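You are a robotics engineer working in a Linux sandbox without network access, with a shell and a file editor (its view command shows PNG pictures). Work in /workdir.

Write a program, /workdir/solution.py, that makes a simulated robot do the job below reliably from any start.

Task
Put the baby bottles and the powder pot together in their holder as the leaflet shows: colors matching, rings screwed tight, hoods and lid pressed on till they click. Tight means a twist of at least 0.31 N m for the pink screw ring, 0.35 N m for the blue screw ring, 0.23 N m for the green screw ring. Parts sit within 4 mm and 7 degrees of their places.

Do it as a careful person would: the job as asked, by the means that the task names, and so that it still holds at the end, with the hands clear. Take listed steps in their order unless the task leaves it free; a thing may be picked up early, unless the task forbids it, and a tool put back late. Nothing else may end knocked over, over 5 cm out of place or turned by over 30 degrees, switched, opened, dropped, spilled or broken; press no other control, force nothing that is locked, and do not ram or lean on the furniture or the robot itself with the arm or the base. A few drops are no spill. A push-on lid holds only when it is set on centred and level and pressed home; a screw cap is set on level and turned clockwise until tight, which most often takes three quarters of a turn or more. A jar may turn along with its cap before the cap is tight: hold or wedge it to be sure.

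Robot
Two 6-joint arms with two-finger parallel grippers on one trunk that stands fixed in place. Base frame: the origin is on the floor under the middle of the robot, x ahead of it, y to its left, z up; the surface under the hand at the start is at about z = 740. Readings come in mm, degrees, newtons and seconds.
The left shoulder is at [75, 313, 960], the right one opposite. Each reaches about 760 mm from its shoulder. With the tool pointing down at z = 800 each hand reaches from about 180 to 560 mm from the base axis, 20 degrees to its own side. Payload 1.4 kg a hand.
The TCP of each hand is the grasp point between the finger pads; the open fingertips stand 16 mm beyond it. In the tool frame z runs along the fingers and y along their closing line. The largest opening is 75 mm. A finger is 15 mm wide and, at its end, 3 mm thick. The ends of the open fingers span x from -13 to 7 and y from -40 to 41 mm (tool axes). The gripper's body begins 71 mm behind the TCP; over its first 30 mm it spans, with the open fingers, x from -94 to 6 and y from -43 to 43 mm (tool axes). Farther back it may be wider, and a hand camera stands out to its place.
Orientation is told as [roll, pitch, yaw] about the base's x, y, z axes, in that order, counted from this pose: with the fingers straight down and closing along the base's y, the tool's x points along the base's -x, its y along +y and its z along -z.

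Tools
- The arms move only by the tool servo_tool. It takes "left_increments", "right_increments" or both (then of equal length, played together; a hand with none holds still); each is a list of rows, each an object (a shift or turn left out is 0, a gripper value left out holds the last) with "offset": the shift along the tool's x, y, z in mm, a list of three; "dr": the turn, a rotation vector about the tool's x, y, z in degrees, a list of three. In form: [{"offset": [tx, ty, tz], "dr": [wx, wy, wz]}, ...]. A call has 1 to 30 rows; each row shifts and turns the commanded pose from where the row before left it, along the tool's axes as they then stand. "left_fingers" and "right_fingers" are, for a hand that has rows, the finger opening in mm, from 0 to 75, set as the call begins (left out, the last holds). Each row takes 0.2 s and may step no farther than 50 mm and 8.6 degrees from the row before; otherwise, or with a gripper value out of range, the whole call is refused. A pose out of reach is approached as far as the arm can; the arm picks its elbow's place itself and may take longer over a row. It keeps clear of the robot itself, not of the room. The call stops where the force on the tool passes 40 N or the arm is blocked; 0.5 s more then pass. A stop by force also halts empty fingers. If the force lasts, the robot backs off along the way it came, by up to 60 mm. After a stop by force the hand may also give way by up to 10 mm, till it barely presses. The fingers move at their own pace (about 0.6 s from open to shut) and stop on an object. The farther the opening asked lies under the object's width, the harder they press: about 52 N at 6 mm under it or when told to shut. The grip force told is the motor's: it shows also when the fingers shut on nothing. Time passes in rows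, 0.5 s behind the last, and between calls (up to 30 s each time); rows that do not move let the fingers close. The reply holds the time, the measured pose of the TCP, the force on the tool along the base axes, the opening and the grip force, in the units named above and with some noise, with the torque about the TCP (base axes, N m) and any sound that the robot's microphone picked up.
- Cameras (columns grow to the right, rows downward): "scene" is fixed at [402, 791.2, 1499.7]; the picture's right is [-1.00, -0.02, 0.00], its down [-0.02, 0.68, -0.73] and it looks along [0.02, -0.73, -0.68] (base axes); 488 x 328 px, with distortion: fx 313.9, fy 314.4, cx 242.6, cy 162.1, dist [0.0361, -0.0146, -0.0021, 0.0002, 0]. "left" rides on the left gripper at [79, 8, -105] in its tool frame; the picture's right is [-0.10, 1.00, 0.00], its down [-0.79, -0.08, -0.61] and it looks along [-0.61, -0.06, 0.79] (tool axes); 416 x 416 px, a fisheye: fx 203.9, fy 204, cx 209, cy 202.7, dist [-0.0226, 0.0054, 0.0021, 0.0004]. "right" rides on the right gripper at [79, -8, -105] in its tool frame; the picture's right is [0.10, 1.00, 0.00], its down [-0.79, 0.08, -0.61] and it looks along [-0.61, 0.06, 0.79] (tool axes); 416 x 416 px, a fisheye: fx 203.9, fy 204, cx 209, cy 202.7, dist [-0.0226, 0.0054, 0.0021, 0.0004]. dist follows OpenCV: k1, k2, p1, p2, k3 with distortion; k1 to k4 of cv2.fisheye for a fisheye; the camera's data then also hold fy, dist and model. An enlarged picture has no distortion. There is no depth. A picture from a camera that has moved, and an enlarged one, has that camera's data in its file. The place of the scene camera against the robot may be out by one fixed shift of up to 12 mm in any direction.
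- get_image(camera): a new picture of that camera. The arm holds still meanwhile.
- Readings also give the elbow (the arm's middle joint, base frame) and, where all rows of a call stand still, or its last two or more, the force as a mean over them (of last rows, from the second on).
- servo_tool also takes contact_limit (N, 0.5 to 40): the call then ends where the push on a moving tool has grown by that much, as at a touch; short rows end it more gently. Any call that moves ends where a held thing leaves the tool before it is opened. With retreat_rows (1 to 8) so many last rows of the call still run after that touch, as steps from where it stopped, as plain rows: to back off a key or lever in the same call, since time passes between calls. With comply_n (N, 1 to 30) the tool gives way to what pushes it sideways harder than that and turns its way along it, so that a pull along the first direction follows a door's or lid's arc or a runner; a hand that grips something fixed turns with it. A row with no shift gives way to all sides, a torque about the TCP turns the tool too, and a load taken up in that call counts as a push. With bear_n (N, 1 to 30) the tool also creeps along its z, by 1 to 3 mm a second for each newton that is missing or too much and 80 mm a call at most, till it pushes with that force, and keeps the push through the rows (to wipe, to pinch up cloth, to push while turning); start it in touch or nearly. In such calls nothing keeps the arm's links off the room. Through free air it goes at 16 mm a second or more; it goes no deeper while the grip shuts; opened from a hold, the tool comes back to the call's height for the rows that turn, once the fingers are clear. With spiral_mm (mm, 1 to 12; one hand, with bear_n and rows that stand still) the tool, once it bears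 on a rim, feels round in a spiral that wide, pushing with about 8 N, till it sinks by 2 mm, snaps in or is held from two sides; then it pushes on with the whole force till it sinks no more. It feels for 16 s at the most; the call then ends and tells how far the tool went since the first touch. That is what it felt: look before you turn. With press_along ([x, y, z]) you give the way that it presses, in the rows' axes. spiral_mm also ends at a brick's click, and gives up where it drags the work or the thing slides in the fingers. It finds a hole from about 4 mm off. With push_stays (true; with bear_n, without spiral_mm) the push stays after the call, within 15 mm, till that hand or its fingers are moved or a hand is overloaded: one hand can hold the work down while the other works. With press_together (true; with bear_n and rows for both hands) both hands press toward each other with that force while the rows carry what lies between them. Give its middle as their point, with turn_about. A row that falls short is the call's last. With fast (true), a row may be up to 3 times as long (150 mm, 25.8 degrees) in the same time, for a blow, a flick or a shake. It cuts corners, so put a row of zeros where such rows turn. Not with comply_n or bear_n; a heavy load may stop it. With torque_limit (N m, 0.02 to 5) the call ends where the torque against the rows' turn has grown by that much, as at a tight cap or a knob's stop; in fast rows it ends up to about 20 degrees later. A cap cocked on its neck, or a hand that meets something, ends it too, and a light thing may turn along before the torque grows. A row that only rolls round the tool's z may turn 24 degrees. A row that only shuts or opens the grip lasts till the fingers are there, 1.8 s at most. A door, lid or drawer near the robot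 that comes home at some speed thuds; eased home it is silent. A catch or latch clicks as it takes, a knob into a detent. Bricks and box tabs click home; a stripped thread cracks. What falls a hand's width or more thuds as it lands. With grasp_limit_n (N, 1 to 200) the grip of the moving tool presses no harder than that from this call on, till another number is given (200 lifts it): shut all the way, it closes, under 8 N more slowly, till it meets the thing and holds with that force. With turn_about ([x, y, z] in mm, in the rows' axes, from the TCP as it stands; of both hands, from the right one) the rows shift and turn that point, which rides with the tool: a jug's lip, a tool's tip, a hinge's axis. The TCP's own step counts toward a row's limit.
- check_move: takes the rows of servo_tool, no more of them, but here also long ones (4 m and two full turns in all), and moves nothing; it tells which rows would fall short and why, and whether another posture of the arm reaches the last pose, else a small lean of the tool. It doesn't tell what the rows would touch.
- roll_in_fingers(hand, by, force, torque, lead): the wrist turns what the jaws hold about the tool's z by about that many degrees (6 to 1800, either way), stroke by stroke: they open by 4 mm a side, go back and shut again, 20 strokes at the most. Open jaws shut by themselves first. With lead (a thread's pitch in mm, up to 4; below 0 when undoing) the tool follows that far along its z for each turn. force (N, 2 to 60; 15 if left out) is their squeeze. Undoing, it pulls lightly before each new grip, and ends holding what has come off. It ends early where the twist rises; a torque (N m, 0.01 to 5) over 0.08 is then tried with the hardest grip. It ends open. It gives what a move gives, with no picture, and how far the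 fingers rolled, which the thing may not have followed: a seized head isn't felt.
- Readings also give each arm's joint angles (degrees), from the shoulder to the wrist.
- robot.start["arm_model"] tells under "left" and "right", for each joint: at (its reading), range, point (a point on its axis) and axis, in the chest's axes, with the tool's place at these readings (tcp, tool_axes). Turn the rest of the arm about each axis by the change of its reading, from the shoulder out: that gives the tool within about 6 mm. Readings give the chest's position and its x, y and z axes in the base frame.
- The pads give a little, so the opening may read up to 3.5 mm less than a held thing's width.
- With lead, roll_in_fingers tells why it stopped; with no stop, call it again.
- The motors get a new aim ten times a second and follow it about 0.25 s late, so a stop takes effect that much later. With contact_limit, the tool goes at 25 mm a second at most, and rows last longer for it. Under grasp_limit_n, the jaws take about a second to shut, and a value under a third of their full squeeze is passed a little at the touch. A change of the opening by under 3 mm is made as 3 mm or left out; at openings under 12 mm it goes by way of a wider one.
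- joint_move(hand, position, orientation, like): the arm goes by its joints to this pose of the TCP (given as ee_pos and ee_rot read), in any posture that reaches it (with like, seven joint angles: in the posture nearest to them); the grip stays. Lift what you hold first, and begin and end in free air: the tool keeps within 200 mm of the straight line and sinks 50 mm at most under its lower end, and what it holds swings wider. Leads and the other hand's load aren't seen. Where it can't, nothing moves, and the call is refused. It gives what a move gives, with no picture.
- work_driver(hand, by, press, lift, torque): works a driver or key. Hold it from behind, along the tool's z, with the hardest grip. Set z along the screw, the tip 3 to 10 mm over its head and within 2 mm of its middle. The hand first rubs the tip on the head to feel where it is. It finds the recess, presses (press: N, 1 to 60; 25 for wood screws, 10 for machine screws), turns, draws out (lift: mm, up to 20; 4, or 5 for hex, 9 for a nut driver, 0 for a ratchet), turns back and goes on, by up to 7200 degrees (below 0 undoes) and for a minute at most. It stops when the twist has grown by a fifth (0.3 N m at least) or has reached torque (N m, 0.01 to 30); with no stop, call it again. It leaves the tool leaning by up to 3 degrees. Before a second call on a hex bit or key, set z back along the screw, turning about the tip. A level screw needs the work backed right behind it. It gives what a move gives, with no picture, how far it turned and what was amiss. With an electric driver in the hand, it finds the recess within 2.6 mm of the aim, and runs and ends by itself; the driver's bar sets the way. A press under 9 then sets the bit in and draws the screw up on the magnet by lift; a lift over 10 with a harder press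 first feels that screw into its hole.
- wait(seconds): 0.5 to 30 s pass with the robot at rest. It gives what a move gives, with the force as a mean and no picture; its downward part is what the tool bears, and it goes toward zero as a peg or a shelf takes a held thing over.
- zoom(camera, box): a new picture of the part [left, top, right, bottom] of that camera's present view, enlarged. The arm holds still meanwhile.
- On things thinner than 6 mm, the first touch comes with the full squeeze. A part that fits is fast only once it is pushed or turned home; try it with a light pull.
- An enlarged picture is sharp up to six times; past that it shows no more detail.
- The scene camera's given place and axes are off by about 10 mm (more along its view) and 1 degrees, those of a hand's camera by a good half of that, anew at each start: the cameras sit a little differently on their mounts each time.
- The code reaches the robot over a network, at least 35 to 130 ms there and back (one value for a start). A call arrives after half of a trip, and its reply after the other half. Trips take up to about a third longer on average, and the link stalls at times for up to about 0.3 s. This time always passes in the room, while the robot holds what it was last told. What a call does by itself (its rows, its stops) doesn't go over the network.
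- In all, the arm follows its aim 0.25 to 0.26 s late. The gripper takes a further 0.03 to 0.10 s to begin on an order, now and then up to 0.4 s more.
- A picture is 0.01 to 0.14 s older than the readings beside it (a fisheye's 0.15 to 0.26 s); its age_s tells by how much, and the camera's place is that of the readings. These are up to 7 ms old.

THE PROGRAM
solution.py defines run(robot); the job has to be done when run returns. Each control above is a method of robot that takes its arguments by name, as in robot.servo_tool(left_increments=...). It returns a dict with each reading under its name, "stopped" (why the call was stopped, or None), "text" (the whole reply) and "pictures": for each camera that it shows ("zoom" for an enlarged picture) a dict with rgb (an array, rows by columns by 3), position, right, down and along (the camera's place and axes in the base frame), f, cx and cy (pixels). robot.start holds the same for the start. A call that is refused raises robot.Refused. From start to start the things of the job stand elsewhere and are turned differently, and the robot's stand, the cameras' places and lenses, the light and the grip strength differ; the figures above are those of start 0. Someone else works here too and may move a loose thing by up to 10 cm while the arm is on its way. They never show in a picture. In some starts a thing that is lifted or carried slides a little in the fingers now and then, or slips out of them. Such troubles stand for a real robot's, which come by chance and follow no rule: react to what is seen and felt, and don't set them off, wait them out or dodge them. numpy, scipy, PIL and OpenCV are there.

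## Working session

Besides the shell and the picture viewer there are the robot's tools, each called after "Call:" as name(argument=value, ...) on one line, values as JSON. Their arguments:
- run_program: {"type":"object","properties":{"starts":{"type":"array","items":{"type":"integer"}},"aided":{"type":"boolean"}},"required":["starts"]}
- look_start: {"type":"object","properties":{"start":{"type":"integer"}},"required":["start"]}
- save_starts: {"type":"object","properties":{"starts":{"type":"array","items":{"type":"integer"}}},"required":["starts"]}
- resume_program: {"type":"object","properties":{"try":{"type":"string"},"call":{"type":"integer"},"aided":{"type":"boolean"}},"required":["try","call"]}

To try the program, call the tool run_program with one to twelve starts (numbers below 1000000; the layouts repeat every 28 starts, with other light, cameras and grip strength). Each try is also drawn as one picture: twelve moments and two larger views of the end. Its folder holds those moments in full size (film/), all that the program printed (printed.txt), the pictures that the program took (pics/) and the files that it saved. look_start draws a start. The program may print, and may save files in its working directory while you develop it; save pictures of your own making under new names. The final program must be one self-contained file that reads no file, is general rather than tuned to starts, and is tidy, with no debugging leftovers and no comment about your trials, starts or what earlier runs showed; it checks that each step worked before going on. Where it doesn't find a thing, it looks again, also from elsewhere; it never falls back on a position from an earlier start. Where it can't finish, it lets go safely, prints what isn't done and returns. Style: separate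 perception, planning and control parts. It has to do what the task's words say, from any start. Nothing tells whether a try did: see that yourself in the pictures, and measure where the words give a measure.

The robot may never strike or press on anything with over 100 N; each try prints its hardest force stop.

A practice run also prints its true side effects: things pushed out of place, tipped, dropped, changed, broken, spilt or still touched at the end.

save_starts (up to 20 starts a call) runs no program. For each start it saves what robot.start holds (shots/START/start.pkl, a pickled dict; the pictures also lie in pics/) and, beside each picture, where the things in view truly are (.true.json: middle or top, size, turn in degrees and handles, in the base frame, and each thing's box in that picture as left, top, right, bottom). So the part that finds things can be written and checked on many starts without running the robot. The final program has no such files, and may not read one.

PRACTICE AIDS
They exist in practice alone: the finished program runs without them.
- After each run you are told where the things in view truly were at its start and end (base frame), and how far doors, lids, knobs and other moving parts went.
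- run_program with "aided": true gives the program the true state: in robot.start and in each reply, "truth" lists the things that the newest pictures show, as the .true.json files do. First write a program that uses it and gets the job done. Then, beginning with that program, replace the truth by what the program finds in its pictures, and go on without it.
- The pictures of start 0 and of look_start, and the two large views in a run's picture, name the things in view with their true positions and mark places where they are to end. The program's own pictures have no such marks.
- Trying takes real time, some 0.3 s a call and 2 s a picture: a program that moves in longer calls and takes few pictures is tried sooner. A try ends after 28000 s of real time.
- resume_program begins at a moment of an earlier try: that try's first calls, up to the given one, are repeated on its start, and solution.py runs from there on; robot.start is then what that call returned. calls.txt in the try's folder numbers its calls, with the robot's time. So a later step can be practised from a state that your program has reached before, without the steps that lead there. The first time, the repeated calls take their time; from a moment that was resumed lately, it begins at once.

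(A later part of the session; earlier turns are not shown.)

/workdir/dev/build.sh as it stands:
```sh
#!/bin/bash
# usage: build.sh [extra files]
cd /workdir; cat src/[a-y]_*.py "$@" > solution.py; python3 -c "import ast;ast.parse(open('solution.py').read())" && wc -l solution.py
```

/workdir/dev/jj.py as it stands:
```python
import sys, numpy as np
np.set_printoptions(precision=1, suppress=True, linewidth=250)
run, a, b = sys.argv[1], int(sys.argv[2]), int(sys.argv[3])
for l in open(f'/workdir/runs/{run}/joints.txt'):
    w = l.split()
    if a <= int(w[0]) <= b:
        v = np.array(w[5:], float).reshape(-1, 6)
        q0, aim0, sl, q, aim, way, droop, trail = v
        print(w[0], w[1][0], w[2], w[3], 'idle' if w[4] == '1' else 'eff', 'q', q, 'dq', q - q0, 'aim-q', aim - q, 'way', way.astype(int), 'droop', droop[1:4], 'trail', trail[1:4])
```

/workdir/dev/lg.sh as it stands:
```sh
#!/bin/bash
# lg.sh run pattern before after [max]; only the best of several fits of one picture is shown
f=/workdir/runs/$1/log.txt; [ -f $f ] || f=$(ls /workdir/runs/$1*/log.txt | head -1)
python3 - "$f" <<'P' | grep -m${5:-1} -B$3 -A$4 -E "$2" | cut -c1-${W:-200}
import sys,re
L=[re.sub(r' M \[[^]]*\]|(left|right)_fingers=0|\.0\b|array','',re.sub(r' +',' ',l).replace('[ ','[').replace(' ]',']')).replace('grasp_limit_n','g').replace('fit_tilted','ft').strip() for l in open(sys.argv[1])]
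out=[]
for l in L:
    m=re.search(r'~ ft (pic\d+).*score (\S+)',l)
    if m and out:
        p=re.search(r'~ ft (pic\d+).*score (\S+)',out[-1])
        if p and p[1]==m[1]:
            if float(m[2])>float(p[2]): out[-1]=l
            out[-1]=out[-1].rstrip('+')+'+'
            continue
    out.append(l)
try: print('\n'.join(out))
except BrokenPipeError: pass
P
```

Call:
run_program(starts=[123,151,179,207,67,95], aided=true)

```text
start 123: the program ran to its end; ended at 111 s after 61 calls; force stops 0; side effects: none; picture: runs/065_start123/film.png
truly, at the start (base frame, mm): bottle holder middle [566.0, 30.0, 757.0], turned -91.0 degrees; pink baby bottle middle [720.0, 413.0, 796.0], turned 9.0 degrees; vent tube middle [671.0, -362.0, 752.0], turned -117.0 degrees; rubber teat middle [424.0, -233.0, 758.0], turned -31.0 degrees; blue baby bottle middle [441.0, 161.0, 796.0], turned -152.0 degrees; vent tube middle [411.0, -403.0, 752.0], turned 109.0 degrees; rubber teat middle [414.0, -171.0, 758.0], turned 66.0 degrees; green baby bottle middle [672.0, 246.0, 796.0], turned 60.0 degrees; vent tube middle [471.0, -59.0, 752.0], turned 17.0 degrees; rubber teat middle [494.0, -405.0, 758.0], turned 123.0 degrees; milk powder pot middle [731.0, 114.0, 770.0], turned -175.0 degrees; pink screw ring middle [391.0, 64.0, 751.0], turned 150.0 degrees; pink bottle hood middle [443.0, 386.0, 762.0], turned 2.0 degrees; blue screw ring middle [781.0, -265.0, 751.0], turned 176.0 degrees; blue bottle hood middle [542.0, 300.0, 762.0], turned -42.0 degrees; green screw ring middle [517.0, -206.0, 751.0], turned 48.0 degrees
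truly, at the end (base frame, mm): bottle holder middle [566.0, 30.0, 757.0], turned -91.0 degrees; pink baby bottle middle [720.0, 413.0, 796.0], turned 9.0 degrees; vent tube middle [671.0, -362.0, 752.0], turned -117.0 degrees; rubber teat middle [424.0, -233.0, 758.0], turned -31.0 degrees; blue baby bottle middle [441.0, 161.0, 796.0], turned -152.0 degrees; vent tube middle [411.0, -403.0, 752.0], turned 109.0 degrees; rubber teat middle [414.0, -171.0, 758.0], turned 66.0 degrees; green baby bottle middle [672.0, 246.0, 796.0], turned 60.0 degrees; vent tube middle [471.0, -59.0, 752.0], turned 17.0 degrees; rubber teat middle [494.0, -405.0, 758.0], turned 123.0 degrees; milk powder pot middle [731.0, 114.0, 770.0], turned -175.0 degrees; pink screw ring middle [391.0, 64.0, 751.0], turned 150.0 degrees; pink bottle hood middle [443.0, 386.0, 762.0], turned 2.0 degrees; blue screw ring middle [417.0, 270.0, 751.0], turned -170.0 degrees; blue bottle hood middle [542.0, 300.0, 762.0], turned -42.0 degrees; green screw ring middle [517.0, -206.0, 751.0], turned 48.0 degrees

start 151: the program ran to its end; ended at 126 s after 66 calls; force stops 0; side effects: none; picture: runs/065_start151/film.png
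truly, at the start (base frame, mm): bottle holder middle [566.0, 30.0, 757.0], turned -91.0 degrees; pink baby bottle middle [720.0, 413.0, 796.0], turned 9.0 degrees; vent tube middle [671.0, -362.0, 752.0], turned -117.0 degrees; rubber teat middle [424.0, -233.0, 758.0], turned -31.0 degrees; blue baby bottle middle [441.0, 161.0, 796.0], turned -152.0 degrees; vent tube middle [411.0, -403.0, 752.0], turned 109.0 degrees; rubber teat middle [414.0, -171.0, 758.0], turned 66.0 degrees; green baby bottle middle [672.0, 246.0, 796.0], turned 60.0 degrees; vent tube middle [471.0, -59.0, 752.0], turned 17.0 degrees; rubber teat middle [494.0, -405.0, 758.0], turned 123.0 degrees; milk powder pot middle [731.0, 114.0, 770.0], turned -175.0 degrees; pink screw ring middle [391.0, 64.0, 751.0], turned 150.0 degrees; pink bottle hood middle [443.0, 386.0, 762.0], turned 2.0 degrees; blue screw ring middle [781.0, -265.0, 751.0], turned 176.0 degrees; blue bottle hood middle [542.0, 300.0, 762.0], turned -42.0 degrees; green screw ring middle [517.0, -206.0, 751.0], turned 48.0 degrees
truly, at the end (base frame, mm): bottle holder middle [566.0, 30.0, 757.0], turned -91.0 degrees; pink baby bottle middle [720.0, 413.0, 796.0], turned 9.0 degrees; vent tube middle [671.0, -362.0, 752.0], turned -117.0 degrees; rubber teat middle [424.0, -233.0, 758.0], turned -31.0 degrees; blue baby bottle middle [441.0, 161.0, 796.0], turned -152.0 degrees; vent tube middle [411.0, -403.0, 752.0], turned 109.0 degrees; rubber teat middle [414.0, -171.0, 758.0], turned 66.0 degrees; green baby bottle middle [672.0, 246.0, 796.0], turned 60.0 degrees; vent tube middle [471.0, -59.0, 752.0], turned 17.0 degrees; rubber teat middle [494.0, -405.0, 758.0], turned 123.0 degrees; milk powder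 pot middle [731.0, 114.0, 770.0], turned -175.0 degrees; pink screw ring middle [391.0, 64.0, 751.0], turned 150.0 degrees; pink bottle hood middle [443.0, 386.0, 762.0], turned 2.0 degrees; blue screw ring middle [414.0, 275.0, 751.0], turned -165.0 degrees; blue bottle hood middle [542.0, 300.0, 762.0], turned -42.0 degrees; green screw ring middle [517.0, -206.0, 751.0], turned 48.0 degrees

start 179: the program ran to its end; ended at 119 s after 64 calls; force stops 0; side effects: none; picture: runs/065_start179/film.png
truly, at the start (base frame, mm): bottle holder middle [566.0, 30.0, 757.0], turned -91.0 degrees; pink baby bottle middle [720.0, 413.0, 796.0], turned 9.0 degrees; vent tube middle [671.0, -362.0, 752.0], turned -117.0 degrees; rubber teat middle [424.0, -233.0, 758.0], turned -31.0 degrees; blue baby bottle middle [441.0, 161.0, 796.0], turned -152.0 degrees; vent tube middle [411.0, -403.0, 752.0], turned 109.0 degrees; rubber teat middle [414.0, -171.0, 758.0], turned 66.0 degrees; green baby bottle middle [672.0, 246.0, 796.0], turned 60.0 degrees; vent tube middle [471.0, -59.0, 752.0], turned 17.0 degrees; rubber teat middle [494.0, -405.0, 758.0], turned 123.0 degrees; milk powder pot middle [731.0, 114.0, 770.0], turned -175.0 degrees; pink screw ring middle [391.0, 64.0, 751.0], turned 150.0 degrees; pink bottle hood middle [443.0, 386.0, 762.0], turned 2.0 degrees; blue screw ring middle [781.0, -265.0, 751.0], turned 176.0 degrees; blue bottle hood middle [542.0, 300.0, 762.0], turned -42.0 degrees; green screw ring middle [517.0, -206.0, 751.0], turned 48.0 degrees
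truly, at the end (base frame, mm): bottle holder middle [566.0, 30.0, 757.0], turned -91.0 degrees; pink baby bottle middle [720.0, 413.0, 796.0], turned 9.0 degrees; vent tube middle [671.0, -362.0, 752.0], turned -117.0 degrees; rubber teat middle [424.0, -233.0, 758.0], turned -31.0 degrees; blue baby bottle middle [441.0, 161.0, 796.0], turned -152.0 degrees; vent tube middle [411.0, -403.0, 752.0], turned 109.0 degrees; rubber teat middle [414.0, -171.0, 758.0], turned 66.0 degrees; green baby bottle middle [672.0, 246.0, 796.0], turned 60.0 degrees; vent tube middle [471.0, -59.0, 752.0], turned 17.0 degrees; rubber teat middle [494.0, -405.0, 758.0], turned 123.0 degrees; milk powder pot middle [731.0, 114.0, 770.0], turned -175.0 degrees; pink screw ring middle [391.0, 64.0, 751.0], turned 150.0 degrees; pink bottle hood middle [443.0, 386.0, 762.0], turned 2.0 degrees; blue screw ring middle [410.0, 265.0, 751.0], turned -170.0 degrees; blue bottle hood middle [542.0, 300.0, 762.0], turned -42.0 degrees; green screw ring middle [517.0, -206.0, 751.0], turned 48.0 degrees

start 207: the program ran to its end; ended at 108 s after 61 calls; force stops 0; side effects: none; picture: runs/065_start207/film.png
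truly, at the start (base frame, mm): bottle holder middle [566.0, 30.0, 757.0], turned -91.0 degrees; pink baby bottle middle [720.0, 413.0, 796.0], turned 9.0 degrees; vent tube middle [671.0, -362.0, 752.0], turned -117.0 degrees; rubber teat middle [424.0, -233.0, 758.0], turned -31.0 degrees; blue baby bottle middle [441.0, 161.0, 796.0], turned -152.0 degrees; vent tube middle [412.0, -403.0, 752.0], turned 109.0 degrees; rubber teat middle [414.0, -171.0, 758.0], turned 66.0 degrees; green baby bottle middle [672.0, 247.0, 796.0], turned 60.0 degrees; vent tube middle [471.0, -59.0, 752.0], turned 17.0 degrees; rubber teat middle [494.0, -405.0, 758.0], turned 123.0 degrees; milk powder pot middle [731.0, 114.0, 770.0], turned -175.0 degrees; pink screw ring middle [391.0, 64.0, 751.0], turned 150.0 degrees; pink bottle hood middle [443.0, 386.0, 762.0], turned 2.0 degrees; blue screw ring middle [781.0, -264.0, 751.0], turned 176.0 degrees; blue bottle hood middle [541.0, 301.0, 762.0], turned -42.0 degrees; green screw ring middle [517.0, -206.0, 751.0], turned 48.0 degrees
truly, at the end (base frame, mm): bottle holder middle [566.0, 30.0, 757.0], turned -91.0 degrees; pink baby bottle middle [720.0, 413.0, 796.0], turned 9.0 degrees; vent tube middle [671.0, -362.0, 752.0], turned -117.0 degrees; rubber teat middle [424.0, -233.0, 758.0], turned -31.0 degrees; blue baby bottle middle [441.0, 161.0, 796.0], turned -152.0 degrees; vent tube middle [412.0, -403.0, 752.0], turned 109.0 degrees; rubber teat middle [414.0, -171.0, 758.0], turned 66.0 degrees; green baby bottle middle [672.0, 247.0, 796.0], turned 60.0 degrees; vent tube middle [471.0, -59.0, 752.0], turned 17.0 degrees; rubber teat middle [494.0, -405.0, 758.0], turned 123.0 degrees; milk powder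 pot middle [731.0, 114.0, 770.0], turned -175.0 degrees; pink screw ring middle [391.0, 64.0, 751.0], turned 150.0 degrees; pink bottle hood middle [443.0, 386.0, 762.0], turned 2.0 degrees; blue screw ring middle [416.0, 268.0, 751.0], turned -170.0 degrees; blue bottle hood middle [541.0, 301.0, 762.0], turned -42.0 degrees; green screw ring middle [517.0, -206.0, 751.0], turned 48.0 degrees

start 67: the program ran to its end; ended at 110 s after 61 calls; force stops 0; side effects: none; picture: runs/065_start67/film.png
truly, at the start (base frame, mm): bottle holder middle [566.0, 30.0, 757.0], turned -91.0 degrees; pink baby bottle middle [720.0, 413.0, 796.0], turned 9.0 degrees; vent tube middle [671.0, -362.0, 752.0], turned -117.0 degrees; rubber teat middle [424.0, -233.0, 758.0], turned -31.0 degrees; blue baby bottle middle [441.0, 161.0, 796.0], turned -152.0 degrees; vent tube middle [411.0, -403.0, 752.0], turned 109.0 degrees; rubber teat middle [414.0, -171.0, 758.0], turned 66.0 degrees; green baby bottle middle [672.0, 246.0, 796.0], turned 60.0 degrees; vent tube middle [471.0, -59.0, 752.0], turned 17.0 degrees; rubber teat middle [494.0, -405.0, 758.0], turned 123.0 degrees; milk powder pot middle [731.0, 114.0, 770.0], turned -175.0 degrees; pink screw ring middle [391.0, 64.0, 751.0], turned 150.0 degrees; pink bottle hood middle [443.0, 386.0, 762.0], turned 2.0 degrees; blue screw ring middle [781.0, -265.0, 751.0], turned 176.0 degrees; blue bottle hood middle [542.0, 300.0, 762.0], turned -42.0 degrees; green screw ring middle [517.0, -206.0, 751.0], turned 48.0 degrees
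truly, at the end (base frame, mm): bottle holder middle [566.0, 30.0, 757.0], turned -91.0 degrees; pink baby bottle middle [720.0, 413.0, 796.0], turned 9.0 degrees; vent tube middle [671.0, -362.0, 752.0], turned -117.0 degrees; rubber teat middle [424.0, -233.0, 758.0], turned -31.0 degrees; blue baby bottle middle [441.0, 161.0, 796.0], turned -152.0 degrees; vent tube middle [411.0, -403.0, 752.0], turned 109.0 degrees; rubber teat middle [414.0, -171.0, 758.0], turned 66.0 degrees; green baby bottle middle [672.0, 246.0, 796.0], turned 60.0 degrees; vent tube middle [471.0, -59.0, 752.0], turned 17.0 degrees; rubber teat middle [494.0, -405.0, 758.0], turned 123.0 degrees; milk powder pot middle [731.0, 114.0, 770.0], turned -175.0 degrees; pink screw ring middle [391.0, 64.0, 751.0], turned 150.0 degrees; pink bottle hood middle [443.0, 386.0, 762.0], turned 2.0 degrees; blue screw ring middle [415.0, 266.0, 751.0], turned -165.0 degrees; blue bottle hood middle [542.0, 300.0, 762.0], turned -42.0 degrees; green screw ring middle [517.0, -206.0, 751.0], turned 48.0 degrees

start 95: the program ran to its end; ended at 108 s after 61 calls; force stops 0; side effects: none; picture: runs/065_start95/film.png
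truly, at the start (base frame, mm): bottle holder middle [566.0, 30.0, 757.0], turned -91.0 degrees; pink baby bottle middle [720.0, 413.0, 796.0], turned 9.0 degrees; vent tube middle [671.0, -362.0, 752.0], turned -117.0 degrees; rubber teat middle [424.0, -233.0, 758.0], turned -31.0 degrees; blue baby bottle middle [441.0, 161.0, 796.0], turned -152.0 degrees; vent tube middle [411.0, -403.0, 752.0], turned 109.0 degrees; rubber teat middle [414.0, -171.0, 758.0], turned 66.0 degrees; green baby bottle middle [672.0, 246.0, 796.0], turned 60.0 degrees; vent tube middle [471.0, -59.0, 752.0], turned 17.0 degrees; rubber teat middle [494.0, -405.0, 758.0], turned 123.0 degrees; milk powder pot middle [731.0, 114.0, 770.0], turned -175.0 degrees; pink screw ring middle [391.0, 64.0, 751.0], turned 150.0 degrees; pink bottle hood middle [443.0, 386.0, 762.0], turned 2.0 degrees; blue screw ring middle [781.0, -265.0, 751.0], turned 176.0 degrees; blue bottle hood middle [542.0, 300.0, 762.0], turned -42.0 degrees; green screw ring middle [517.0, -206.0, 751.0], turned 48.0 degrees
truly, at the end (base frame, mm): bottle holder middle [566.0, 30.0, 757.0], turned -91.0 degrees; pink baby bottle middle [720.0, 413.0, 796.0], turned 9.0 degrees; vent tube middle [671.0, -362.0, 752.0], turned -117.0 degrees; rubber teat middle [424.0, -233.0, 758.0], turned -31.0 degrees; blue baby bottle middle [441.0, 161.0, 796.0], turned -152.0 degrees; vent tube middle [411.0, -403.0, 752.0], turned 109.0 degrees; rubber teat middle [414.0, -171.0, 758.0], turned 66.0 degrees; green baby bottle middle [672.0, 246.0, 796.0], turned 60.0 degrees; vent tube middle [471.0, -59.0, 752.0], turned 17.0 degrees; rubber teat middle [494.0, -405.0, 758.0], turned 123.0 degrees; milk powder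 pot middle [731.0, 114.0, 770.0], turned -175.0 degrees; pink screw ring middle [391.0, 64.0, 751.0], turned 150.0 degrees; pink bottle hood middle [443.0, 386.0, 762.0], turned 2.0 degrees; blue screw ring middle [411.0, 292.0, 751.0], turned -154.0 degrees; blue bottle hood middle [542.0, 300.0, 762.0], turned -42.0 degrees; green screw ring middle [517.0, -206.0, 751.0], turned 48.0 degrees
```

```bash
cd /workdir; rm -rf src_065; cp -r src src_065; df -h /workdir | tail -1; du -sh runs; dev/build.sh exp/z_log.py exp/zz.py
```

```text
/dev/vda        252G   13G   70G  15% /
11G	runs
3048 solution.py
```

Call:
run_program(starts=[128,103,105,107,108,109,111,235], aided=true)

```text
start 128: the program ran to its end; ended at 1720 s after 1025 calls; force stops 0; side effects: none; picture: runs/066_start128/film.png
truly, at the start (base frame, mm): bottle holder middle [534.0, -80.0, 757.0], turned -90.0 degrees; pink baby bottle middle [380.0, -58.0, 796.0], turned -110.0 degrees; vent tube middle [324.0, -417.0, 752.0], turned -157.0 degrees; rubber teat middle [513.0, -472.0, 758.0], turned -149.0 degrees; blue baby bottle middle [466.0, 290.0, 796.0], turned -177.0 degrees; vent tube middle [597.0, -311.0, 800.0], turned 91.0 degrees; rubber teat middle [381.0, -188.0, 758.0], turned 62.0 degrees; green baby bottle middle [674.0, 238.0, 796.0], turned 66.0 degrees; vent tube middle [352.0, -362.0, 752.0], turned 54.0 degrees; rubber teat middle [399.0, -434.0, 758.0], turned -132.0 degrees; milk powder pot middle [419.0, 193.0, 770.0], turned 57.0 degrees; pink screw ring middle [504.0, -336.0, 751.0], turned -143.0 degrees; pink bottle hood middle [544.0, 377.0, 762.0], turned 90.0 degrees; blue screw ring middle [742.0, -351.0, 751.0], turned 175.0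 degrees; blue bottle hood middle [436.0, 388.0, 762.0], turned -63.0 degrees; green screw ring middle [625.0, -74.0, 751.0], turned 110.0 degrees
truly, at the end (base frame, mm): bottle holder middle [356.0, 3.0, 757.0], turned -90.0 degrees; pink baby bottle middle [355.0, 123.0, 804.0], turned -13.0 degrees; rubber teat middle [355.0, -37.0, 883.0], turned -122.0 degrees; blue baby bottle middle [356.0, 43.0, 804.0], turned -7.0 degrees; rubber teat middle [354.0, 123.0, 883.0], turned 115.0 degrees; green baby bottle middle [355.0, -37.0, 804.0], turned 90.0 degrees; milk powder pot middle [356.0, -116.0, 778.0], turned -10.0 degrees; pink screw ring middle [355.0, 123.0, 860.0], turned 113.0 degrees; pink bottle hood middle [355.0, 123.0, 885.0], turned 90.0 degrees; blue screw ring middle [356.0, 43.0, 860.0], turned 134.0 degrees; blue bottle hood middle [356.0, 43.0, 885.0], turned -63.0 degrees; green screw ring middle [355.0, -37.0, 866.0], turned 113.0 degrees; green bottle hood middle [446.0, -257.0, 762.0], turned -53.0 degrees; pot lid middle [356.0, -116.0, 807.0], turned -95.0 degrees; thumb nut middle [409.0, 550.0, 748.0], turned 180.0 degrees; cocoa spray button middle [569.0, 500.0, 952.0], slid to -0.0 (shut 0.0, open 4.0)
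truly, parts that move: cocoa spray button slides from 0 (shut) to 4 (open) mm: -0 at the start, -0 to -0 on the way, -0 at the end; cocoa spray collar turns from 0 (shut) to 35 (open) degrees: 0 at the start, 0 to 0 on the way, 0 at the end
green ring: the hand does not get to it
withdraw: the left arm was stopped
green ring: the hand does not get to it
withdraw: the left arm was stopped
green ring: the hand does not get to it
withdraw: the left arm was stopped
green ring: the hand does not get to it
green ring: the hand does not get to it
Not done: green hood, green ring
time 1720 calls 1025 cpu 174

start 103: the program ran to its end; ended at 1469 s after 858 calls; force stops 0; side effects: none; picture: runs/066_start103/film.png
truly, at the start (base frame, mm): bottle holder middle [389.0, -85.0, 757.0], turned 174.0 degrees; pink baby bottle middle [377.0, 57.0, 796.0], turned 168.0 degrees; vent tube middle [532.0, 31.0, 752.0], turned 64.0 degrees; rubber teat middle [359.0, -431.0, 758.0], turned -23.0 degrees; blue baby bottle middle [332.0, 281.0, 796.0], turned -61.0 degrees; vent tube middle [554.0, -243.0, 756.0], turned 27.0 degrees; rubber teat middle [405.0, -232.0, 758.0], turned 179.0 degrees; green baby bottle middle [296.0, 57.0, 796.0], turned -22.0 degrees; vent tube middle [556.0, -362.0, 756.0], turned 115.0 degrees; rubber teat middle [231.0, -260.0, 758.0], turned 13.0 degrees; milk powder pot middle [440.0, 159.0, 770.0], turned -92.0 degrees; pink screw ring middle [323.0, -218.0, 751.0], turned 171.0 degrees; pink bottle hood middle [475.0, 232.0, 762.0], turned 11.0 degrees; blue screw ring middle [283.0, -342.0, 751.0], turned 4.0 degrees; blue bottle hood middle [279.0, 389.0, 762.0], turned -70.0 degrees; green screw ring middle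 [394.0, -321.0, 751.0], turned -156.0 degrees
truly, at the end (base frame, mm): bottle holder middle [259.0, -26.0, 757.0], turned -90.0 degrees; pink baby bottle middle [260.0, 94.0, 804.0], turned -110.0 degrees; blue baby bottle middle [258.0, 15.0, 804.0], turned -95.0 degrees; green baby bottle middle [259.0, -65.0, 804.0], turned 135.0 degrees; rubber teat middle [258.0, 14.0, 883.0], turned -22.0 degrees; milk powder pot middle [259.0, -145.0, 778.0], turned -92.0 degrees; pink screw ring middle [260.0, 94.0, 860.0], turned 6.0 degrees; pink bottle hood middle [260.0, 94.0, 885.0], turned 12.0 degrees; blue screw ring middle [258.0, 15.0, 860.0], turned 82.0 degrees; blue bottle hood middle [258.0, 15.0, 885.0], turned -76.0 degrees; green screw ring middle [259.0, -65.0, 860.0], turned 110.0 degrees; green bottle hood middle [259.0, -65.0, 885.0], turned 75.0 degrees; pot lid middle [259.0, -145.0, 807.0], turned 108.0 degrees; cocoa spray button middle [469.0, 550.0, 952.0], slid to -0.0 (shut 0.0, open 4.0); cocoa spray collar middle [469.0, 550.0, 937.0], turned to 0.0 degrees (shut 0.0, open 35.0); thumb nut middle [309.0, 600.0, 748.0], turned 180.0 degrees
truly, parts that move: cocoa spray button slides from 0 (shut) to 4 (open) mm: -0 at the start, -0 to -0 on the way, -0 at the end; cocoa spray collar turns from 0 (shut) to 35 (open) degrees: 0 at the start, 0 to 0 on the way, 0 at the end
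All parts are in their places, tight and clicked.
time 1469 calls 858 cpu 149

start 105: the program ran to its end; ended at 1362 s after 816 calls; force stops 0; side effects: none; picture: runs/066_start105/film.png
truly, at the start (base frame, mm): bottle holder middle [511.0, -101.0, 757.0], turned 2.0 degrees; pink baby bottle middle [445.0, 72.0, 796.0], turned -97.0 degrees; vent tube middle [566.0, -277.0, 756.0], turned -93.0 degrees; rubber teat middle [370.0, 8.0, 758.0], turned 5.0 degrees; blue baby bottle middle [605.0, 149.0, 796.0], turned -158.0 degrees; vent tube middle [479.0, -413.0, 752.0], turned 178.0 degrees; rubber teat middle [457.0, -204.0, 758.0], turned -54.0 degrees; green baby bottle middle [560.0, 288.0, 796.0], turned 83.0 degrees; vent tube middle [745.0, -102.0, 760.0], turned -79.0 degrees; rubber teat middle [695.0, -375.0, 758.0], turned -64.0 degrees; milk powder pot middle [407.0, 209.0, 770.0], turned 61.0 degrees; pink screw ring middle [723.0, -256.0, 751.0], turned -42.0 degrees; pink bottle hood middle [325.0, 166.0, 762.0], turned 87.0 degrees; blue screw ring middle [384.0, -367.0, 751.0], turned 96.0 degrees; blue bottle hood middle [467.0, 291.0, 762.0], turned -99.0 degrees; green screw ring middle [517.0, 12.0, 751.0], turned -1.0 degrees
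truly, at the end (base frame, mm): bottle holder middle [358.0, -40.0, 757.0], turned 90.0 degrees; pink baby bottle middle [359.0, -161.0, 804.0], turned -17.0 degrees; rubber teat middle [356.0, -82.0, 883.0], turned 66.0 degrees; blue baby bottle middle [357.0, -81.0, 804.0], turned -114.0 degrees; green baby bottle middle [357.0, 0.0, 804.0], turned 138.0 degrees; rubber teat middle [358.0, -161.0, 883.0], turned -6.0 degrees; milk powder pot middle [357.0, 81.0, 778.0], turned 106.0 degrees; pink screw ring middle [359.0, -161.0, 860.0], turned 151.0 degrees; pink bottle hood middle [359.0, -161.0, 885.0], turned 24.0 degrees; blue screw ring middle [357.0, -81.0, 860.0], turned -83.0 degrees; blue bottle hood middle [357.0, -81.0, 885.0], turned -34.0 degrees; green screw ring middle [357.0, 0.0, 860.0], turned 163.0 degrees; green bottle hood middle [357.0, 0.0, 885.0], turned 4.0 degrees; pot lid middle [357.0, 81.0, 807.0], turned 83.0 degrees; thumb nut middle [409.0, 650.0, 748.0], turned 180.0 degrees; thumb nut middle [409.0, 720.0, 748.0], turned 180.0 degrees
truly, parts that move: cocoa spray button slides from 0 (shut) to 4 (open) mm: -0 at the start, -0 to -0 on the way, -0 at the end
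All parts are in their places, tight and clicked.
time 1362 calls 816 cpu 133

start 107: the program ran to its end; ended at 1423 s after 855 calls; force stops 0; side effects: none; picture: runs/066_start107/film.png
truly, at the start (base frame, mm): bottle holder middle [485.0, -55.0, 757.0], turned -92.0 degrees; pink baby bottle middle [321.0, 38.0, 796.0], turned 5.0 degrees; vent tube middle [325.0, -73.0, 752.0], turned -119.0 degrees; rubber teat middle [382.0, -80.0, 758.0], turned -13.0 degrees; blue baby bottle middle [550.0, 411.0, 796.0], turned -53.0 degrees; vent tube middle [622.0, -250.0, 800.0], turned -128.0 degrees; rubber teat middle [300.0, -130.0, 758.0], turned 126.0 degrees; green baby bottle middle [599.0, 293.0, 796.0], turned -6.0 degrees; vent tube middle [681.0, -328.0, 752.0], turned -145.0 degrees; rubber teat middle [327.0, -415.0, 758.0], turned 86.0 degrees; milk powder pot middle [495.0, 231.0, 770.0], turned 68.0 degrees; pink screw ring middle [424.0, -275.0, 751.0], turned -72.0 degrees; pink bottle hood middle [342.0, 383.0, 762.0], turned -126.0 degrees; blue screw ring middle [297.0, -284.0, 751.0], turned 90.0 degrees; blue bottle hood middle [363.0, 239.0, 762.0], turned -87.0 degrees; green screw ring middle [587.0, -156.0, 751.0], turned -77.0 degrees
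truly, at the end (base frame, mm): bottle holder middle [383.0, 22.0, 757.0], turned -50.0 degrees; pink baby bottle middle [306.0, 114.0, 804.0], turned 119.0 degrees; rubber teat middle [306.0, 115.0, 883.0], turned 105.0 degrees; blue baby bottle middle [357.0, 53.0, 804.0], turned 91.0 degrees; green baby bottle middle [410.0, -8.0, 804.0], turned -12.0 degrees; milk powder pot middle [461.0, -69.0, 778.0], turned -40.0 degrees; pink screw ring middle [306.0, 114.0, 860.0], turned -149.0 degrees; pink bottle hood middle [306.0, 114.0, 885.0], turned -115.0 degrees; blue screw ring middle [357.0, 53.0, 860.0], turned -71.0 degrees; blue bottle hood middle [357.0, 53.0, 885.0], turned -86.0 degrees; green screw ring middle [410.0, -8.0, 860.0], turned 33.0 degrees; green bottle hood middle [410.0, -8.0, 885.0], turned 132.0 degrees; pot lid middle [461.0, -69.0, 807.0], turned -36.0 degrees; cocoa spray button middle [519.0, 550.0, 952.0], slid to -0.0 (shut 0.0, open 4.0); cocoa spray collar middle [519.0, 550.0, 937.0], turned to 0.0 degrees (shut 0.0, open 35.0); thumb nut middle [359.0, 600.0, 748.0], turned 180.0 degrees
truly, parts that move: cocoa spray collar turns from 0 (shut) to 35 (open) degrees: 0 at the start, 0 to 0 on the way, 0 at the end; cocoa spray button slides from 0 (shut) to 4 (open) mm: -0 at the start, -0 to -0 on the way, -0 at the end
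All parts are in their places, tight and clicked.
time 1423 calls 855 cpu 117

start 108: the program ran to its end; ended at 1520 s after 890 calls; force stops 0; side effects: none; picture: runs/066_start108/film.png
truly, at the start (base frame, mm): bottle holder middle [534.0, 120.0, 757.0], turned -90.0 degrees; pink baby bottle middle [779.0, 335.0, 796.0], turned -55.0 degrees; vent tube middle [653.0, -117.0, 752.0], turned 0.0 degrees; rubber teat middle [681.0, 39.0, 758.0], turned -45.0 degrees; blue baby bottle middle [656.0, 176.0, 796.0], turned 80.0 degrees; vent tube middle [321.0, 3.0, 752.0], turned 1.0 degrees; rubber teat middle [427.0, -194.0, 758.0], turned -89.0 degrees; green baby bottle middle [391.0, 217.0, 796.0], turned 128.0 degrees; vent tube middle [370.0, -297.0, 752.0], turned 60.0 degrees; rubber teat middle [435.0, 22.0, 758.0], turned -179.0 degrees; milk powder pot middle [577.0, 542.0, 770.0], turned 78.0 degrees; pink screw ring middle [389.0, 112.0, 751.0], turned -74.0 degrees; pink bottle hood middle [501.0, 371.0, 762.0], turned -69.0 degrees; blue screw ring middle [510.0, -272.0, 751.0], turned 171.0 degrees; blue bottle hood middle [628.0, 320.0, 762.0], turned -152.0 degrees; green screw ring middle [410.0, -85.0, 751.0], turned -174.0 degrees
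truly, at the end (base frame, mm): bottle holder middle [349.0, 19.0, 757.0], turned -90.0 degrees; pink baby bottle middle [349.0, 138.0, 804.0], turned 34.0 degrees; blue baby bottle middle [350.0, 58.0, 804.0], turned 161.0 degrees; green baby bottle middle [350.0, -22.0, 804.0], turned 131.0 degrees; rubber teat middle [349.0, 59.0, 883.0], turned -114.0 degrees; milk powder pot middle [350.0, -102.0, 778.0], turned 77.0 degrees; pink screw ring middle [349.0, 138.0, 860.0], turned 127.0 degrees; pink bottle hood middle [349.0, 138.0, 885.0], turned -68.0 degrees; blue screw ring middle [350.0, 58.0, 860.0], turned 8.0 degrees; blue bottle hood middle [350.0, 58.0, 885.0], turned -153.0 degrees; green screw ring middle [350.0, -22.0, 860.0], turned -58.0 degrees; green bottle hood middle [350.0, -22.0, 885.0], turned 77.0 degrees; pot lid middle [350.0, -102.0, 807.0], turned 68.0 degrees; cocoa spray button middle [569.0, 700.0, 952.0], slid to -0.0 (shut 0.0, open 4.0); cocoa spray collar middle [569.0, 700.0, 937.0], turned to 0.0 degrees (shut 0.0, open 35.0); thumb nut middle [409.0, 750.0, 748.0], turned 180.0 degrees
truly, parts that move: cocoa spray button slides from 0 (shut) to 4 (open) mm: -0 at the start, -0 to -0 on the way, -0 at the end; cocoa spray collar turns from 0 (shut) to 35 (open) degrees: 0 at the start, 0 to 0 on the way, 0 at the end
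All parts are in their places, tight and clicked.
time 1520 calls 890 cpu 163

start 109: the program ran to its end; ended at 1472 s after 857 calls; force stops 0; side effects: none; picture: runs/066_start109/film.png
truly, at the start (base frame, mm): bottle holder middle [601.0, -162.0, 757.0], turned 79.0 degrees; pink baby bottle middle [477.0, 239.0, 796.0], turned 0.0 degrees; vent tube middle [473.0, -136.0, 752.0], turned -97.0 degrees; rubber teat middle [402.0, -352.0, 758.0], turned -93.0 degrees; blue baby bottle middle [460.0, -48.0, 796.0], turned 16.0 degrees; vent tube middle [647.0, -383.0, 752.0], turned 176.0 degrees; rubber teat middle [348.0, -155.0, 758.0], turned -12.0 degrees; green baby bottle middle [370.0, 344.0, 796.0], turned 171.0 degrees; vent tube middle [437.0, -328.0, 752.0], turned 90.0 degrees; rubber teat middle [489.0, -269.0, 758.0], turned -154.0 degrees; milk powder pot middle [515.0, 82.0, 770.0], turned 49.0 degrees; pink screw ring middle [411.0, -424.0, 751.0], turned -71.0 degrees; pink bottle hood middle [472.0, 328.0, 762.0], turned -139.0 degrees; blue screw ring middle [453.0, -512.0, 751.0], turned 143.0 degrees; blue bottle hood middle [372.0, 218.0, 762.0], turned -130.0 degrees; green screw ring middle [491.0, -420.0, 751.0], turned -169.0 degrees
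truly, at the end (base frame, mm): bottle holder middle [346.0, 36.0, 757.0], turned 90.0 degrees; pink baby bottle middle [346.0, -84.0, 804.0], turned 16.0 degrees; rubber teat middle [345.0, -85.0, 883.0], turned -85.0 degrees; blue baby bottle middle [347.0, -4.0, 804.0], turned 11.0 degrees; green baby bottle middle [347.0, 76.0, 804.0], turned -125.0 degrees; milk powder pot middle [346.0, 157.0, 778.0], turned 49.0 degrees; pink screw ring middle [346.0, -84.0, 860.0], turned 54.0 degrees; pink bottle hood middle [346.0, -84.0, 885.0], turned 47.0 degrees; blue screw ring middle [347.0, -4.0, 860.0], turned -95.0 degrees; blue bottle hood middle [347.0, -4.0, 885.0], turned -69.0 degrees; green screw ring middle [347.0, 76.0, 860.0], turned 39.0 degrees; green bottle hood middle [347.0, 76.0, 885.0], turned -125.0 degrees; pot lid middle [346.0, 157.0, 807.0], turned 60.0 degrees; thumb nut middle [409.0, 500.0, 748.0], turned 180.0 degrees; cocoa spray button middle [569.0, 450.0, 952.0], slid to -0.0 (shut 0.0, open 4.0); cocoa spray collar middle [569.0, 450.0, 937.0], turned to 0.0 degrees (shut 0.0, open 35.0)
truly, parts that move: cocoa spray button slides from 0 (shut) to 4 (open) mm: -0 at the start, -0 to -0 on the way, -0 at the end; cocoa spray collar turns from 0 (shut) to 35 (open) degrees: 0 at the start, 0 to 0 on the way, 0 at the end
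All parts are in their places, tight and clicked.
time 1472 calls 857 cpu 139

start 111: the program ran to its end; ended at 1633 s after 953 calls; force stops 0; side effects: none; picture: runs/066_start111/film.png
truly, at the start (base frame, mm): bottle holder middle [535.0, -148.0, 757.0], turned -91.0 degrees; pink baby bottle middle [661.0, -96.0, 796.0], turned 139.0 degrees; vent tube middle [386.0, -173.0, 752.0], turned 92.0 degrees; rubber teat middle [657.0, -314.0, 758.0], turned 37.0 degrees; blue baby bottle middle [678.0, -200.0, 796.0], turned 130.0 degrees; vent tube middle [418.0, -383.0, 752.0], turned -70.0 degrees; rubber teat middle [705.0, -459.0, 758.0], turned 91.0 degrees; green baby bottle middle [354.0, -51.0, 796.0], turned 104.0 degrees; vent tube middle [629.0, -560.0, 752.0], turned -66.0 degrees; rubber teat middle [410.0, -543.0, 758.0], turned -89.0 degrees; milk powder pot middle [388.0, 201.0, 770.0], turned -57.0 degrees; pink screw ring middle [442.0, -37.0, 751.0], turned -102.0 degrees; pink bottle hood middle [375.0, 109.0, 762.0], turned 41.0 degrees; blue screw ring middle [460.0, -429.0, 751.0], turned 57.0 degrees; blue bottle hood middle [596.0, 290.0, 762.0], turned -84.0 degrees; green screw ring middle [313.0, -275.0, 751.0], turned 2.0 degrees
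truly, at the end (base frame, mm): bottle holder middle [434.0, -58.0, 757.0], turned -52.0 degrees; pink baby bottle middle [359.0, 37.0, 804.0], turned -97.0 degrees; blue baby bottle middle [410.0, -28.0, 804.0], turned 133.0 degrees; rubber teat middle [409.0, -29.0, 883.0], turned 50.0 degrees; green baby bottle middle [458.0, -89.0, 804.0], turned 106.0 degrees; milk powder pot middle [509.0, -151.0, 778.0], turned -62.0 degrees; pink screw ring middle [359.0, 37.0, 860.0], turned 163.0 degrees; pink bottle hood middle [359.0, 37.0, 885.0], turned 38.0 degrees; blue screw ring middle [410.0, -28.0, 860.0], turned -179.0 degrees; blue bottle hood middle [410.0, -28.0, 885.0], turned -97.0 degrees; green screw ring middle [458.0, -89.0, 860.0], turned 123.0 degrees; green bottle hood middle [458.0, -89.0, 885.0], turned -143.0 degrees; pot lid middle [509.0, -151.0, 807.0], turned -179.0 degrees; cross bar middle [479.0, 530.0, 750.0], turned -90.0 degrees; cocoa spray middle [569.0, 450.0, 835.0], turned -90.0 degrees; skin pad middle [569.0, 570.0, 793.0], turned -90.0 degrees
truly, parts that move: cocoa spray collar turns from 0 (shut) to 35 (open) degrees: 0 at the start, 0 to 0 on the way, 0 at the end
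green hood: it does not sit right
All parts are in their places, tight and clicked.
time 1633 calls 953 cpu 148

start 235: the program ran to its end; ended at 1479 s after 847 calls; force stops 0; side effects: none; picture: runs/066_start235/film.png
truly, at the start (base frame, mm): bottle holder middle [566.0, 30.0, 757.0], turned -91.0 degrees; pink baby bottle middle [720.0, 413.0, 796.0], turned 9.0 degrees; vent tube middle [671.0, -362.0, 752.0], turned -117.0 degrees; rubber teat middle [424.0, -233.0, 758.0], turned -31.0 degrees; blue baby bottle middle [441.0, 161.0, 796.0], turned -152.0 degrees; vent tube middle [411.0, -403.0, 752.0], turned 109.0 degrees; rubber teat middle [414.0, -171.0, 758.0], turned 66.0 degrees; green baby bottle middle [672.0, 246.0, 796.0], turned 60.0 degrees; vent tube middle [471.0, -59.0, 752.0], turned 17.0 degrees; rubber teat middle [494.0, -405.0, 758.0], turned 123.0 degrees; milk powder pot middle [731.0, 114.0, 770.0], turned -175.0 degrees; pink screw ring middle [391.0, 64.0, 751.0], turned 150.0 degrees; pink bottle hood middle [443.0, 386.0, 762.0], turned 2.0 degrees; blue screw ring middle [781.0, -265.0, 751.0], turned 176.0 degrees; blue bottle hood middle [542.0, 300.0, 762.0], turned -42.0 degrees; green screw ring middle [517.0, -206.0, 751.0], turned 48.0 degrees
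truly, at the end (base frame, mm): bottle holder middle [385.0, -41.0, 757.0], turned -90.0 degrees; pink baby bottle middle [385.0, 78.0, 804.0], turned 5.0 degrees; rubber teat middle [384.0, -2.0, 883.0], turned -31.0 degrees; blue baby bottle middle [385.0, -1.0, 804.0], turned -155.0 degrees; vent tube middle [384.0, -2.0, 825.0], turned 74.0 degrees; rubber teat middle [384.0, 79.0, 883.0], turned 69.0 degrees; green baby bottle middle [384.0, -82.0, 804.0], turned 92.0 degrees; milk powder pot middle [386.0, -162.0, 779.0], turned -173.0 degrees; pink screw ring middle [385.0, 78.0, 860.0], turned -99.0 degrees; pink bottle hood middle [385.0, 78.0, 885.0], turned 2.0 degrees; blue screw ring middle [807.0, -477.0, 751.0], turned -163.0 degrees; blue bottle hood middle [542.0, 300.0, 762.0], turned -42.0 degrees; green screw ring middle [384.0, -82.0, 860.0], turned -168.0 degrees; green bottle hood middle [384.0, -82.0, 885.0], turned -101.0 degrees; pot lid middle [386.0, -162.0, 807.0], turned 40.0 degrees; thumb nut middle [459.0, 650.0, 748.0], turned 180.0 degrees
truly, parts that move: cocoa spray button slides from 0 (shut) to 4 (open) mm: -0 at the start, -0 to -0 on the way, -0 at the end; cocoa spray collar turns from 0 (shut) to 35 (open) degrees: 0 at the start, 0 to 0 on the way, 0 at the end
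blue ring: the fingers did not get hold of it
blue ring: it is not where it was seen before
blue ring: there is no way to take it
blue ring: there is no way to take it
blue ring: there is no way to take it
Not done: blue hood, blue ring
time 1479 calls 847 cpu 184
```

```bash
cd /workdir; W=190 dev/lg.sh 066_start128 "MISHAP the hand does not get" 22 10 1 2>/dev/null
```

```text
1004.8 #618 sight_seat -> T[344.9 -38.3 877.9] yaw -10 lean 2
1004.8 #618 lower_on R green well@[347. -38.3 768.]/0 T[344.9 -38.3 877.9] yaw -10 lean 2 0.00
1007.3 #620 ~ ft pic180 green ring@[346.5 -38.8 941.2]/1 d[0.1 -0. -0.2] score 0.93 [green screw ring [356, -39, 934] yaw 110 tilt 0 z[923, 945]]
1007.3 #620 ~ fit_parts pic180 ['bottle', 'vent', 'teat'] Fit q0.61 s0.63 d[-0.2 0.6 -2.5]
1007.3 #620 GATE pic180 ring prior [347.15, -38.38, 860.69] d [-0.2 0.6 -2.5]
1010.2 #622 ~ ft pic181 green ring@[348.5 -37.8 893.8]/0 d[-0. 0. 0.1] score 0.92 [green screw ring [357, -38, 886] yaw 110 tilt 0 z[875, 897]]
1010.2 #622 ~ fit_parts pic181 ['bottle', 'vent', 'teat'] Fit q0.66 s0.52 d[0.7 0. -1.6]
1010.2 #622 GATE pic181 ring prior [346.97, -37.76, 860.69] d [0.7 0. -1.6]
1015.3 #625 centre [-0.9 0. -19.8] -> [1.9 1.2 -20.3] 3
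1019.1 #627 . push r 5 T[344.9 -37.7 876.7] yaw -10 lean 2 F [-0.3, 0.4, 6.8] w 51.1
1019.1 #627 is_down True
1019.1 #627 lowered [-0.5 -0.1 0.4]
1019.1 #627 is_down True
1019.1 #627 lowered [-0.5 -0.1 0.4]
1019.1 #627 lower_on -> ([347.7 -37.7 859.1], True)
1020.9 #628 . push r 0 T[344.2 -37.7 876.3] yaw -10 lean 2 F [-0.2, 0.4, 2.3] w 51.1
1023.6 #630 inspect R green ring@[347. -38.3 864.3]/0 [347.7 -37.7 859.1]
1023.6 #631 ~ ft pic182 green ring@[345.8 -37.7 874.3]/1 d[-1.9 0. 0.2] score 0.94 [green screw ring [355, -38, 866] yaw 110 tilt 0 z[856, 877]]
1023.6 #631 === step, cpu 121
1023.6 #631 screw_down green ring@[347. -38.3 864.3]/0
1033 #637 ~ ft pic184 green ring@[343.4 -33.8 873.7]/0 d[-3.2 1.9 5.4] score 0.90 [green screw ring [355, -38, 866] yaw 110 tilt 0 z[856, 877]]
1048.7 #644 DESC [8.9 -10.6 13.] q3 79 droop [0.1 2.3 1.7 2.3 1. -0.5] calls 6 grace 0
1048.7 #644 MISHAP the hand does not get to it
1048.7 #644 let_go
1050.2 #645 SHORT {'left': ([0.3, 3.1, 0.8, 3. , 0.5, -0.2])} {'left': ([48.2, 40. , 66.2, 73.9, 96.3, 108.8])}
1050.2 #645 === step, cpu 123
1050.2 #645 look_round
1095.7 #678 screw_down green ring@[346.9 -34.1 864.3]/0
1109.9 #682 ~ ft pic206 green ring@[343.6 -33.8 873.6]/0 d[-1.2 1.3 5.3] score 0.91 [green screw ring [356, -37, 866] yaw 110 tilt 0 z[856, 877]]
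1125.6 #689 DESC [9.4 -9. 12.8] q3 79 droop [0.2 2.3 2.3 2.3 0.7 -0.4] calls 6 grace 0
1125.6 #689 MISHAP the hand does not get to it
1125.6 #689 let_go
1127.2 #690 SHORT {'left': ([-0.1, 2.9, 2.3, 2.8, 0.4, -0.1])} {'left': ([47.5, 39.4, 68.2, 73.4, 96. , 109.3])}
```

```bash
cd /workdir; grep -n "blue ring" runs/066_start235/log.txt | grep -E "take|MISHAP|judge|review" | head -30 | cut -c1-210; W=190 dev/lg.sh 066_start235 "MISHAP the fingers did not" 12 3 1 2>/dev/null
```

```text
742:1160.3 #675  take R Carry(right blue ring@[ 779.7 -262.7  755. ]/0 SPARE lean 55 -> rest [ 498. -280.  755.] lean 55 cost 5.5)
743:1167.8 #679    ~ judge pic189 Sight 0.92 blue ring@[ 790.4 -270.4  760.6]/0 d[10.7 -7.7  5.6] [blue screw ring [781.0, -265.0, 751.0] yaw 176.0 tilt 0 z[740.0, 761.0]]
745:1183.2 #685    ~ judge pic190 Sight 0.82 blue ring@[ 793.4 -272.8  760.9]/0 d[ 3.  -2.3  0.3] [blue screw ring [781.0, -264.0, 751.0] yaw 176.0 tilt 0 z[740.0, 761.0]]
750:1203.3 #691  take R Carry(right blue ring@[ 779.7 -262.7  755. ]/0 SPARE lean 55 -> rest [ 498. -280.  755.] lean 55 cost 7.0)
751:1208.8 #695    ~ judge pic192 Sight 0.00 blue ring@[ 780.3 -263.2  754.8]/0 d[ 0.7 -0.5 -0.2] [blue screw ring [774.0, -262.0, 816.0] yaw 178.0 tilt 2 z[804.0, 828.0]]
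752:1208.8 #695    ~ judge pic192 Sight 0.00 blue ring@[ 780.5 -263.   754.7]/0 d[ 0.2  0.1 -0.1] [blue screw ring [774.0, -262.0, 816.0] yaw 178.0 tilt 2 z[804.0, 828.0]]
753:1208.8 #695    ~ judge pic192 Sight 0.00 blue ring@[ 777.8 -263.9  755.9]/0 d[ 5.5  1.7 -3.9] [blue screw ring [774.0, -262.0, 816.0] yaw 178.0 tilt 2 z[804.0, 828.0]]
754:1208.8 #695    ~ judge pic192 Sight 0.00 blue ring@[ 764.2 -268.   764.4]/0 d[ 0.1 -0.1 -0.3] [blue screw ring [774.0, -262.0, 816.0] yaw 178.0 tilt 2 z[804.0, 828.0]]
755:1208.8 #695    ~ judge pic192 Sight 0.00 blue ring@[ 784.2 -261.1  752.5]/0 d[-4.2 -0.3  2.7] [blue screw ring [774.0, -262.0, 816.0] yaw 178.0 tilt 2 z[804.0, 828.0]]
1155.6 #671 is_down True
1155.6 #671 lowered [-1. -0.2 2.9]
1155.6 #671 lower_on -> ([383.9 -80.2 746.9], True)
1157.4 #672 . push r 0 T[381.3 -81. 864.6] yaw -14 lean -1 F [-0.2, 0, 4.2] w 50.7
1160.3 #674 inspect R green feeder@[381.7 -80.9 856.]/0 [383.9 -80.2 746.9]
1160.3 #675 ~ ft pic187 green feeder@[382. -81.6 858.8]/0 d[-1.8 -1.4 3.9] score 0.74 [green screw ring [385, -82, 860] yaw -167 tilt 0 z[849, 871]]
1160.3 #675 === step, cpu 152
1160.3 #675 take R Carry(right blue ring@[779.7 -262.7 755.]/0 SPARE lean 55 -> rest [498. -280. 755.] lean 55 cost 5.5)
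1167.8 #679 ~ judge pic189 Sight 0.92 blue ring@[790.4 -270.4 760.6]/0 d[10.7 -7.7 5.6] [blue screw ring [781, -265, 751] yaw 176 tilt 0 z[740, 761]]
1183.2 #684 DESC [-1.7 -1.2 -3.] q3 26 droop [-0.1 -0.5 0.8 -0.4 -0. -0.1] calls 5 grace 0
1183.2 #685 ~ judge pic190 Sight 0.82 blue ring@[793.4 -272.8 760.9]/0 d[3. -2.3 0.3] [blue screw ring [781, -264, 751] yaw 176 tilt 0 z[740, 761]]
1194.1 #688 . r 6 g=25  T[787.2 -276.4 779.4] yaw 10 lean 58 F [-0.69, -0.05, 0.09] w 0 gf 43.7
1201.7 #690 MISHAP the fingers did not get hold of it
1201.7 #690 let_go
1203.3 #691 === step, cpu 155
1203.3 #691 take R Carry(right blue ring@[779.7 -262.7 755.]/0 SPARE lean 55 -> rest [498. -280. 755.] lean 55 cost 7)
```

```bash
cd /workdir/dev; cat lk.py | head -40; OMP_NUM_THREADS=1 python3 lk.py 066_start235 189 190 191 192 && cp ../view/a.png ../view/b.png; OMP_NUM_THREADS=1 python3 lk.py 066_start128 183 184 182 205; python3 jj.py 066_start128 636 646 | cut -c1-220
```

```text
import sys; sys.path.insert(0,'/workdir/dev')
from lib import *
# usage: lk.py run n n n ...   (raw pictures with the model's parts drawn in; suffix r = raw only)
L=looks(sys.argv[1]); ims=[]
for a in sys.argv[2:]:
    n=int(a.rstrip('r')); x=[l for l in L if l['n']==n][0]; pic,P=revive(x)
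    k=480/pic.rgb.shape[1]
    im=draw(pic,[] if a.endswith('r') else [p for p in P if length(p.centre-pic.eye)<420],k=k,others=P)
    cv2.putText(im,a,(4,14),0,0.5,(255,255,0)); ims.append(im[:480,:480])
while len(ims)%3 and len(ims)>3: ims.append(0*ims[0])
rows=[np.hstack(ims[i:i+3]) for i in range(0,len(ims),3)]
Image.fromarray(np.vstack(rows)).save('/workdir/view/a.png')
638 l move 1 idle q [ 47.8  38.4  64.9  73.9  95.6 108.9] dq [-0.1 -1.3  3.8 -0.8 -0.  -0.4] aim-q [ 0.2 -1.3  0.4 -0.4  0.9  0.2] way [ 0 -1  1 -1  1 -1] droop [ 0.1 -0.5  0.2] trail [0.5 0.6 0.8]
639 l move 8 idle q [ 48.   36.3  76.8  61.9  95.9 109.4] dq [  0.2  -2.   11.8 -12.    0.3   0.5] aim-q [ 0.  -0.2  0.9  0.3  0.6  0.3] way [ 0 -1  1 -1  1  1] droop [-0.  -0.5  0.2] trail [0.7 0.6 0.7]
640 l move 8 idle q [ 47.8  35.5  79.5  57.4  95.7 109.3] dq [-0.2 -0.8  2.8 -4.4 -0.2 -0.1] aim-q [-0.   2.6  1.5  2.5  0.4 -0.3] way [-1  1  1 -1  0 -1] droop [0.4 0.1 0.9] trail [0.6 0.7 0.6]
641 l move 8 idle q [ 48.1  35.6  79.5  57.5  95.6 109.4] dq [ 0.3  0.1  0.   0.1 -0.1  0.1] aim-q [ 0.1  3.9  2.2  4.9  1.  -0.6] way [ 1  1  1  1  1 -1] droop [1.7 0.7 2.2] trail [0.7 0.8 0.5]
642 l move 8 idle q [ 47.6  35.6  79.9  57.1  95.6 109.3] dq [-0.4 -0.1  0.4 -0.4 -0.  -0.1] aim-q [ 0.   4.5  2.5  5.4  1.4 -0.7] way [-1  1  1  1  1 -1] droop [2.2 1.3 2.2] trail [0.8 0.9 0.6]
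643 l move 8 idle q [ 47.9  35.5  80.1  56.8  95.7 109.3] dq [ 0.3 -0.1  0.2 -0.3  0.1  0. ] aim-q [ 0.2  4.8  2.6  5.8  1.7 -0.9] way [ 1  1  1  1  1 -1] droop [2.2 1.5 2.2] trail [1.  1.  0.7]
644 l move 8 idle q [ 47.7  36.1  78.9  57.9  95.8 109. ] dq [-0.2  0.6 -1.2  1.1  0.1 -0.3] aim-q [ 0.1  4.3  2.   4.8  1.8 -0.7] way [-1  1 -1  1  1 -1] droop [2.2 1.6 2.2] trail [1.1 1.  0.9]
645 l move 5 idle q [ 48.2  40.   66.2  73.9  96.3 108.8] dq [  0.5   3.9 -12.7  16.    0.5  -0.2] aim-q [-0.1  0.4  0.   0.3  0.5 -0.3] way [ 1  1 -1  1  0  0] droop [2.3 1.7 2.3] trail [1.2 0.9 1. ]
```

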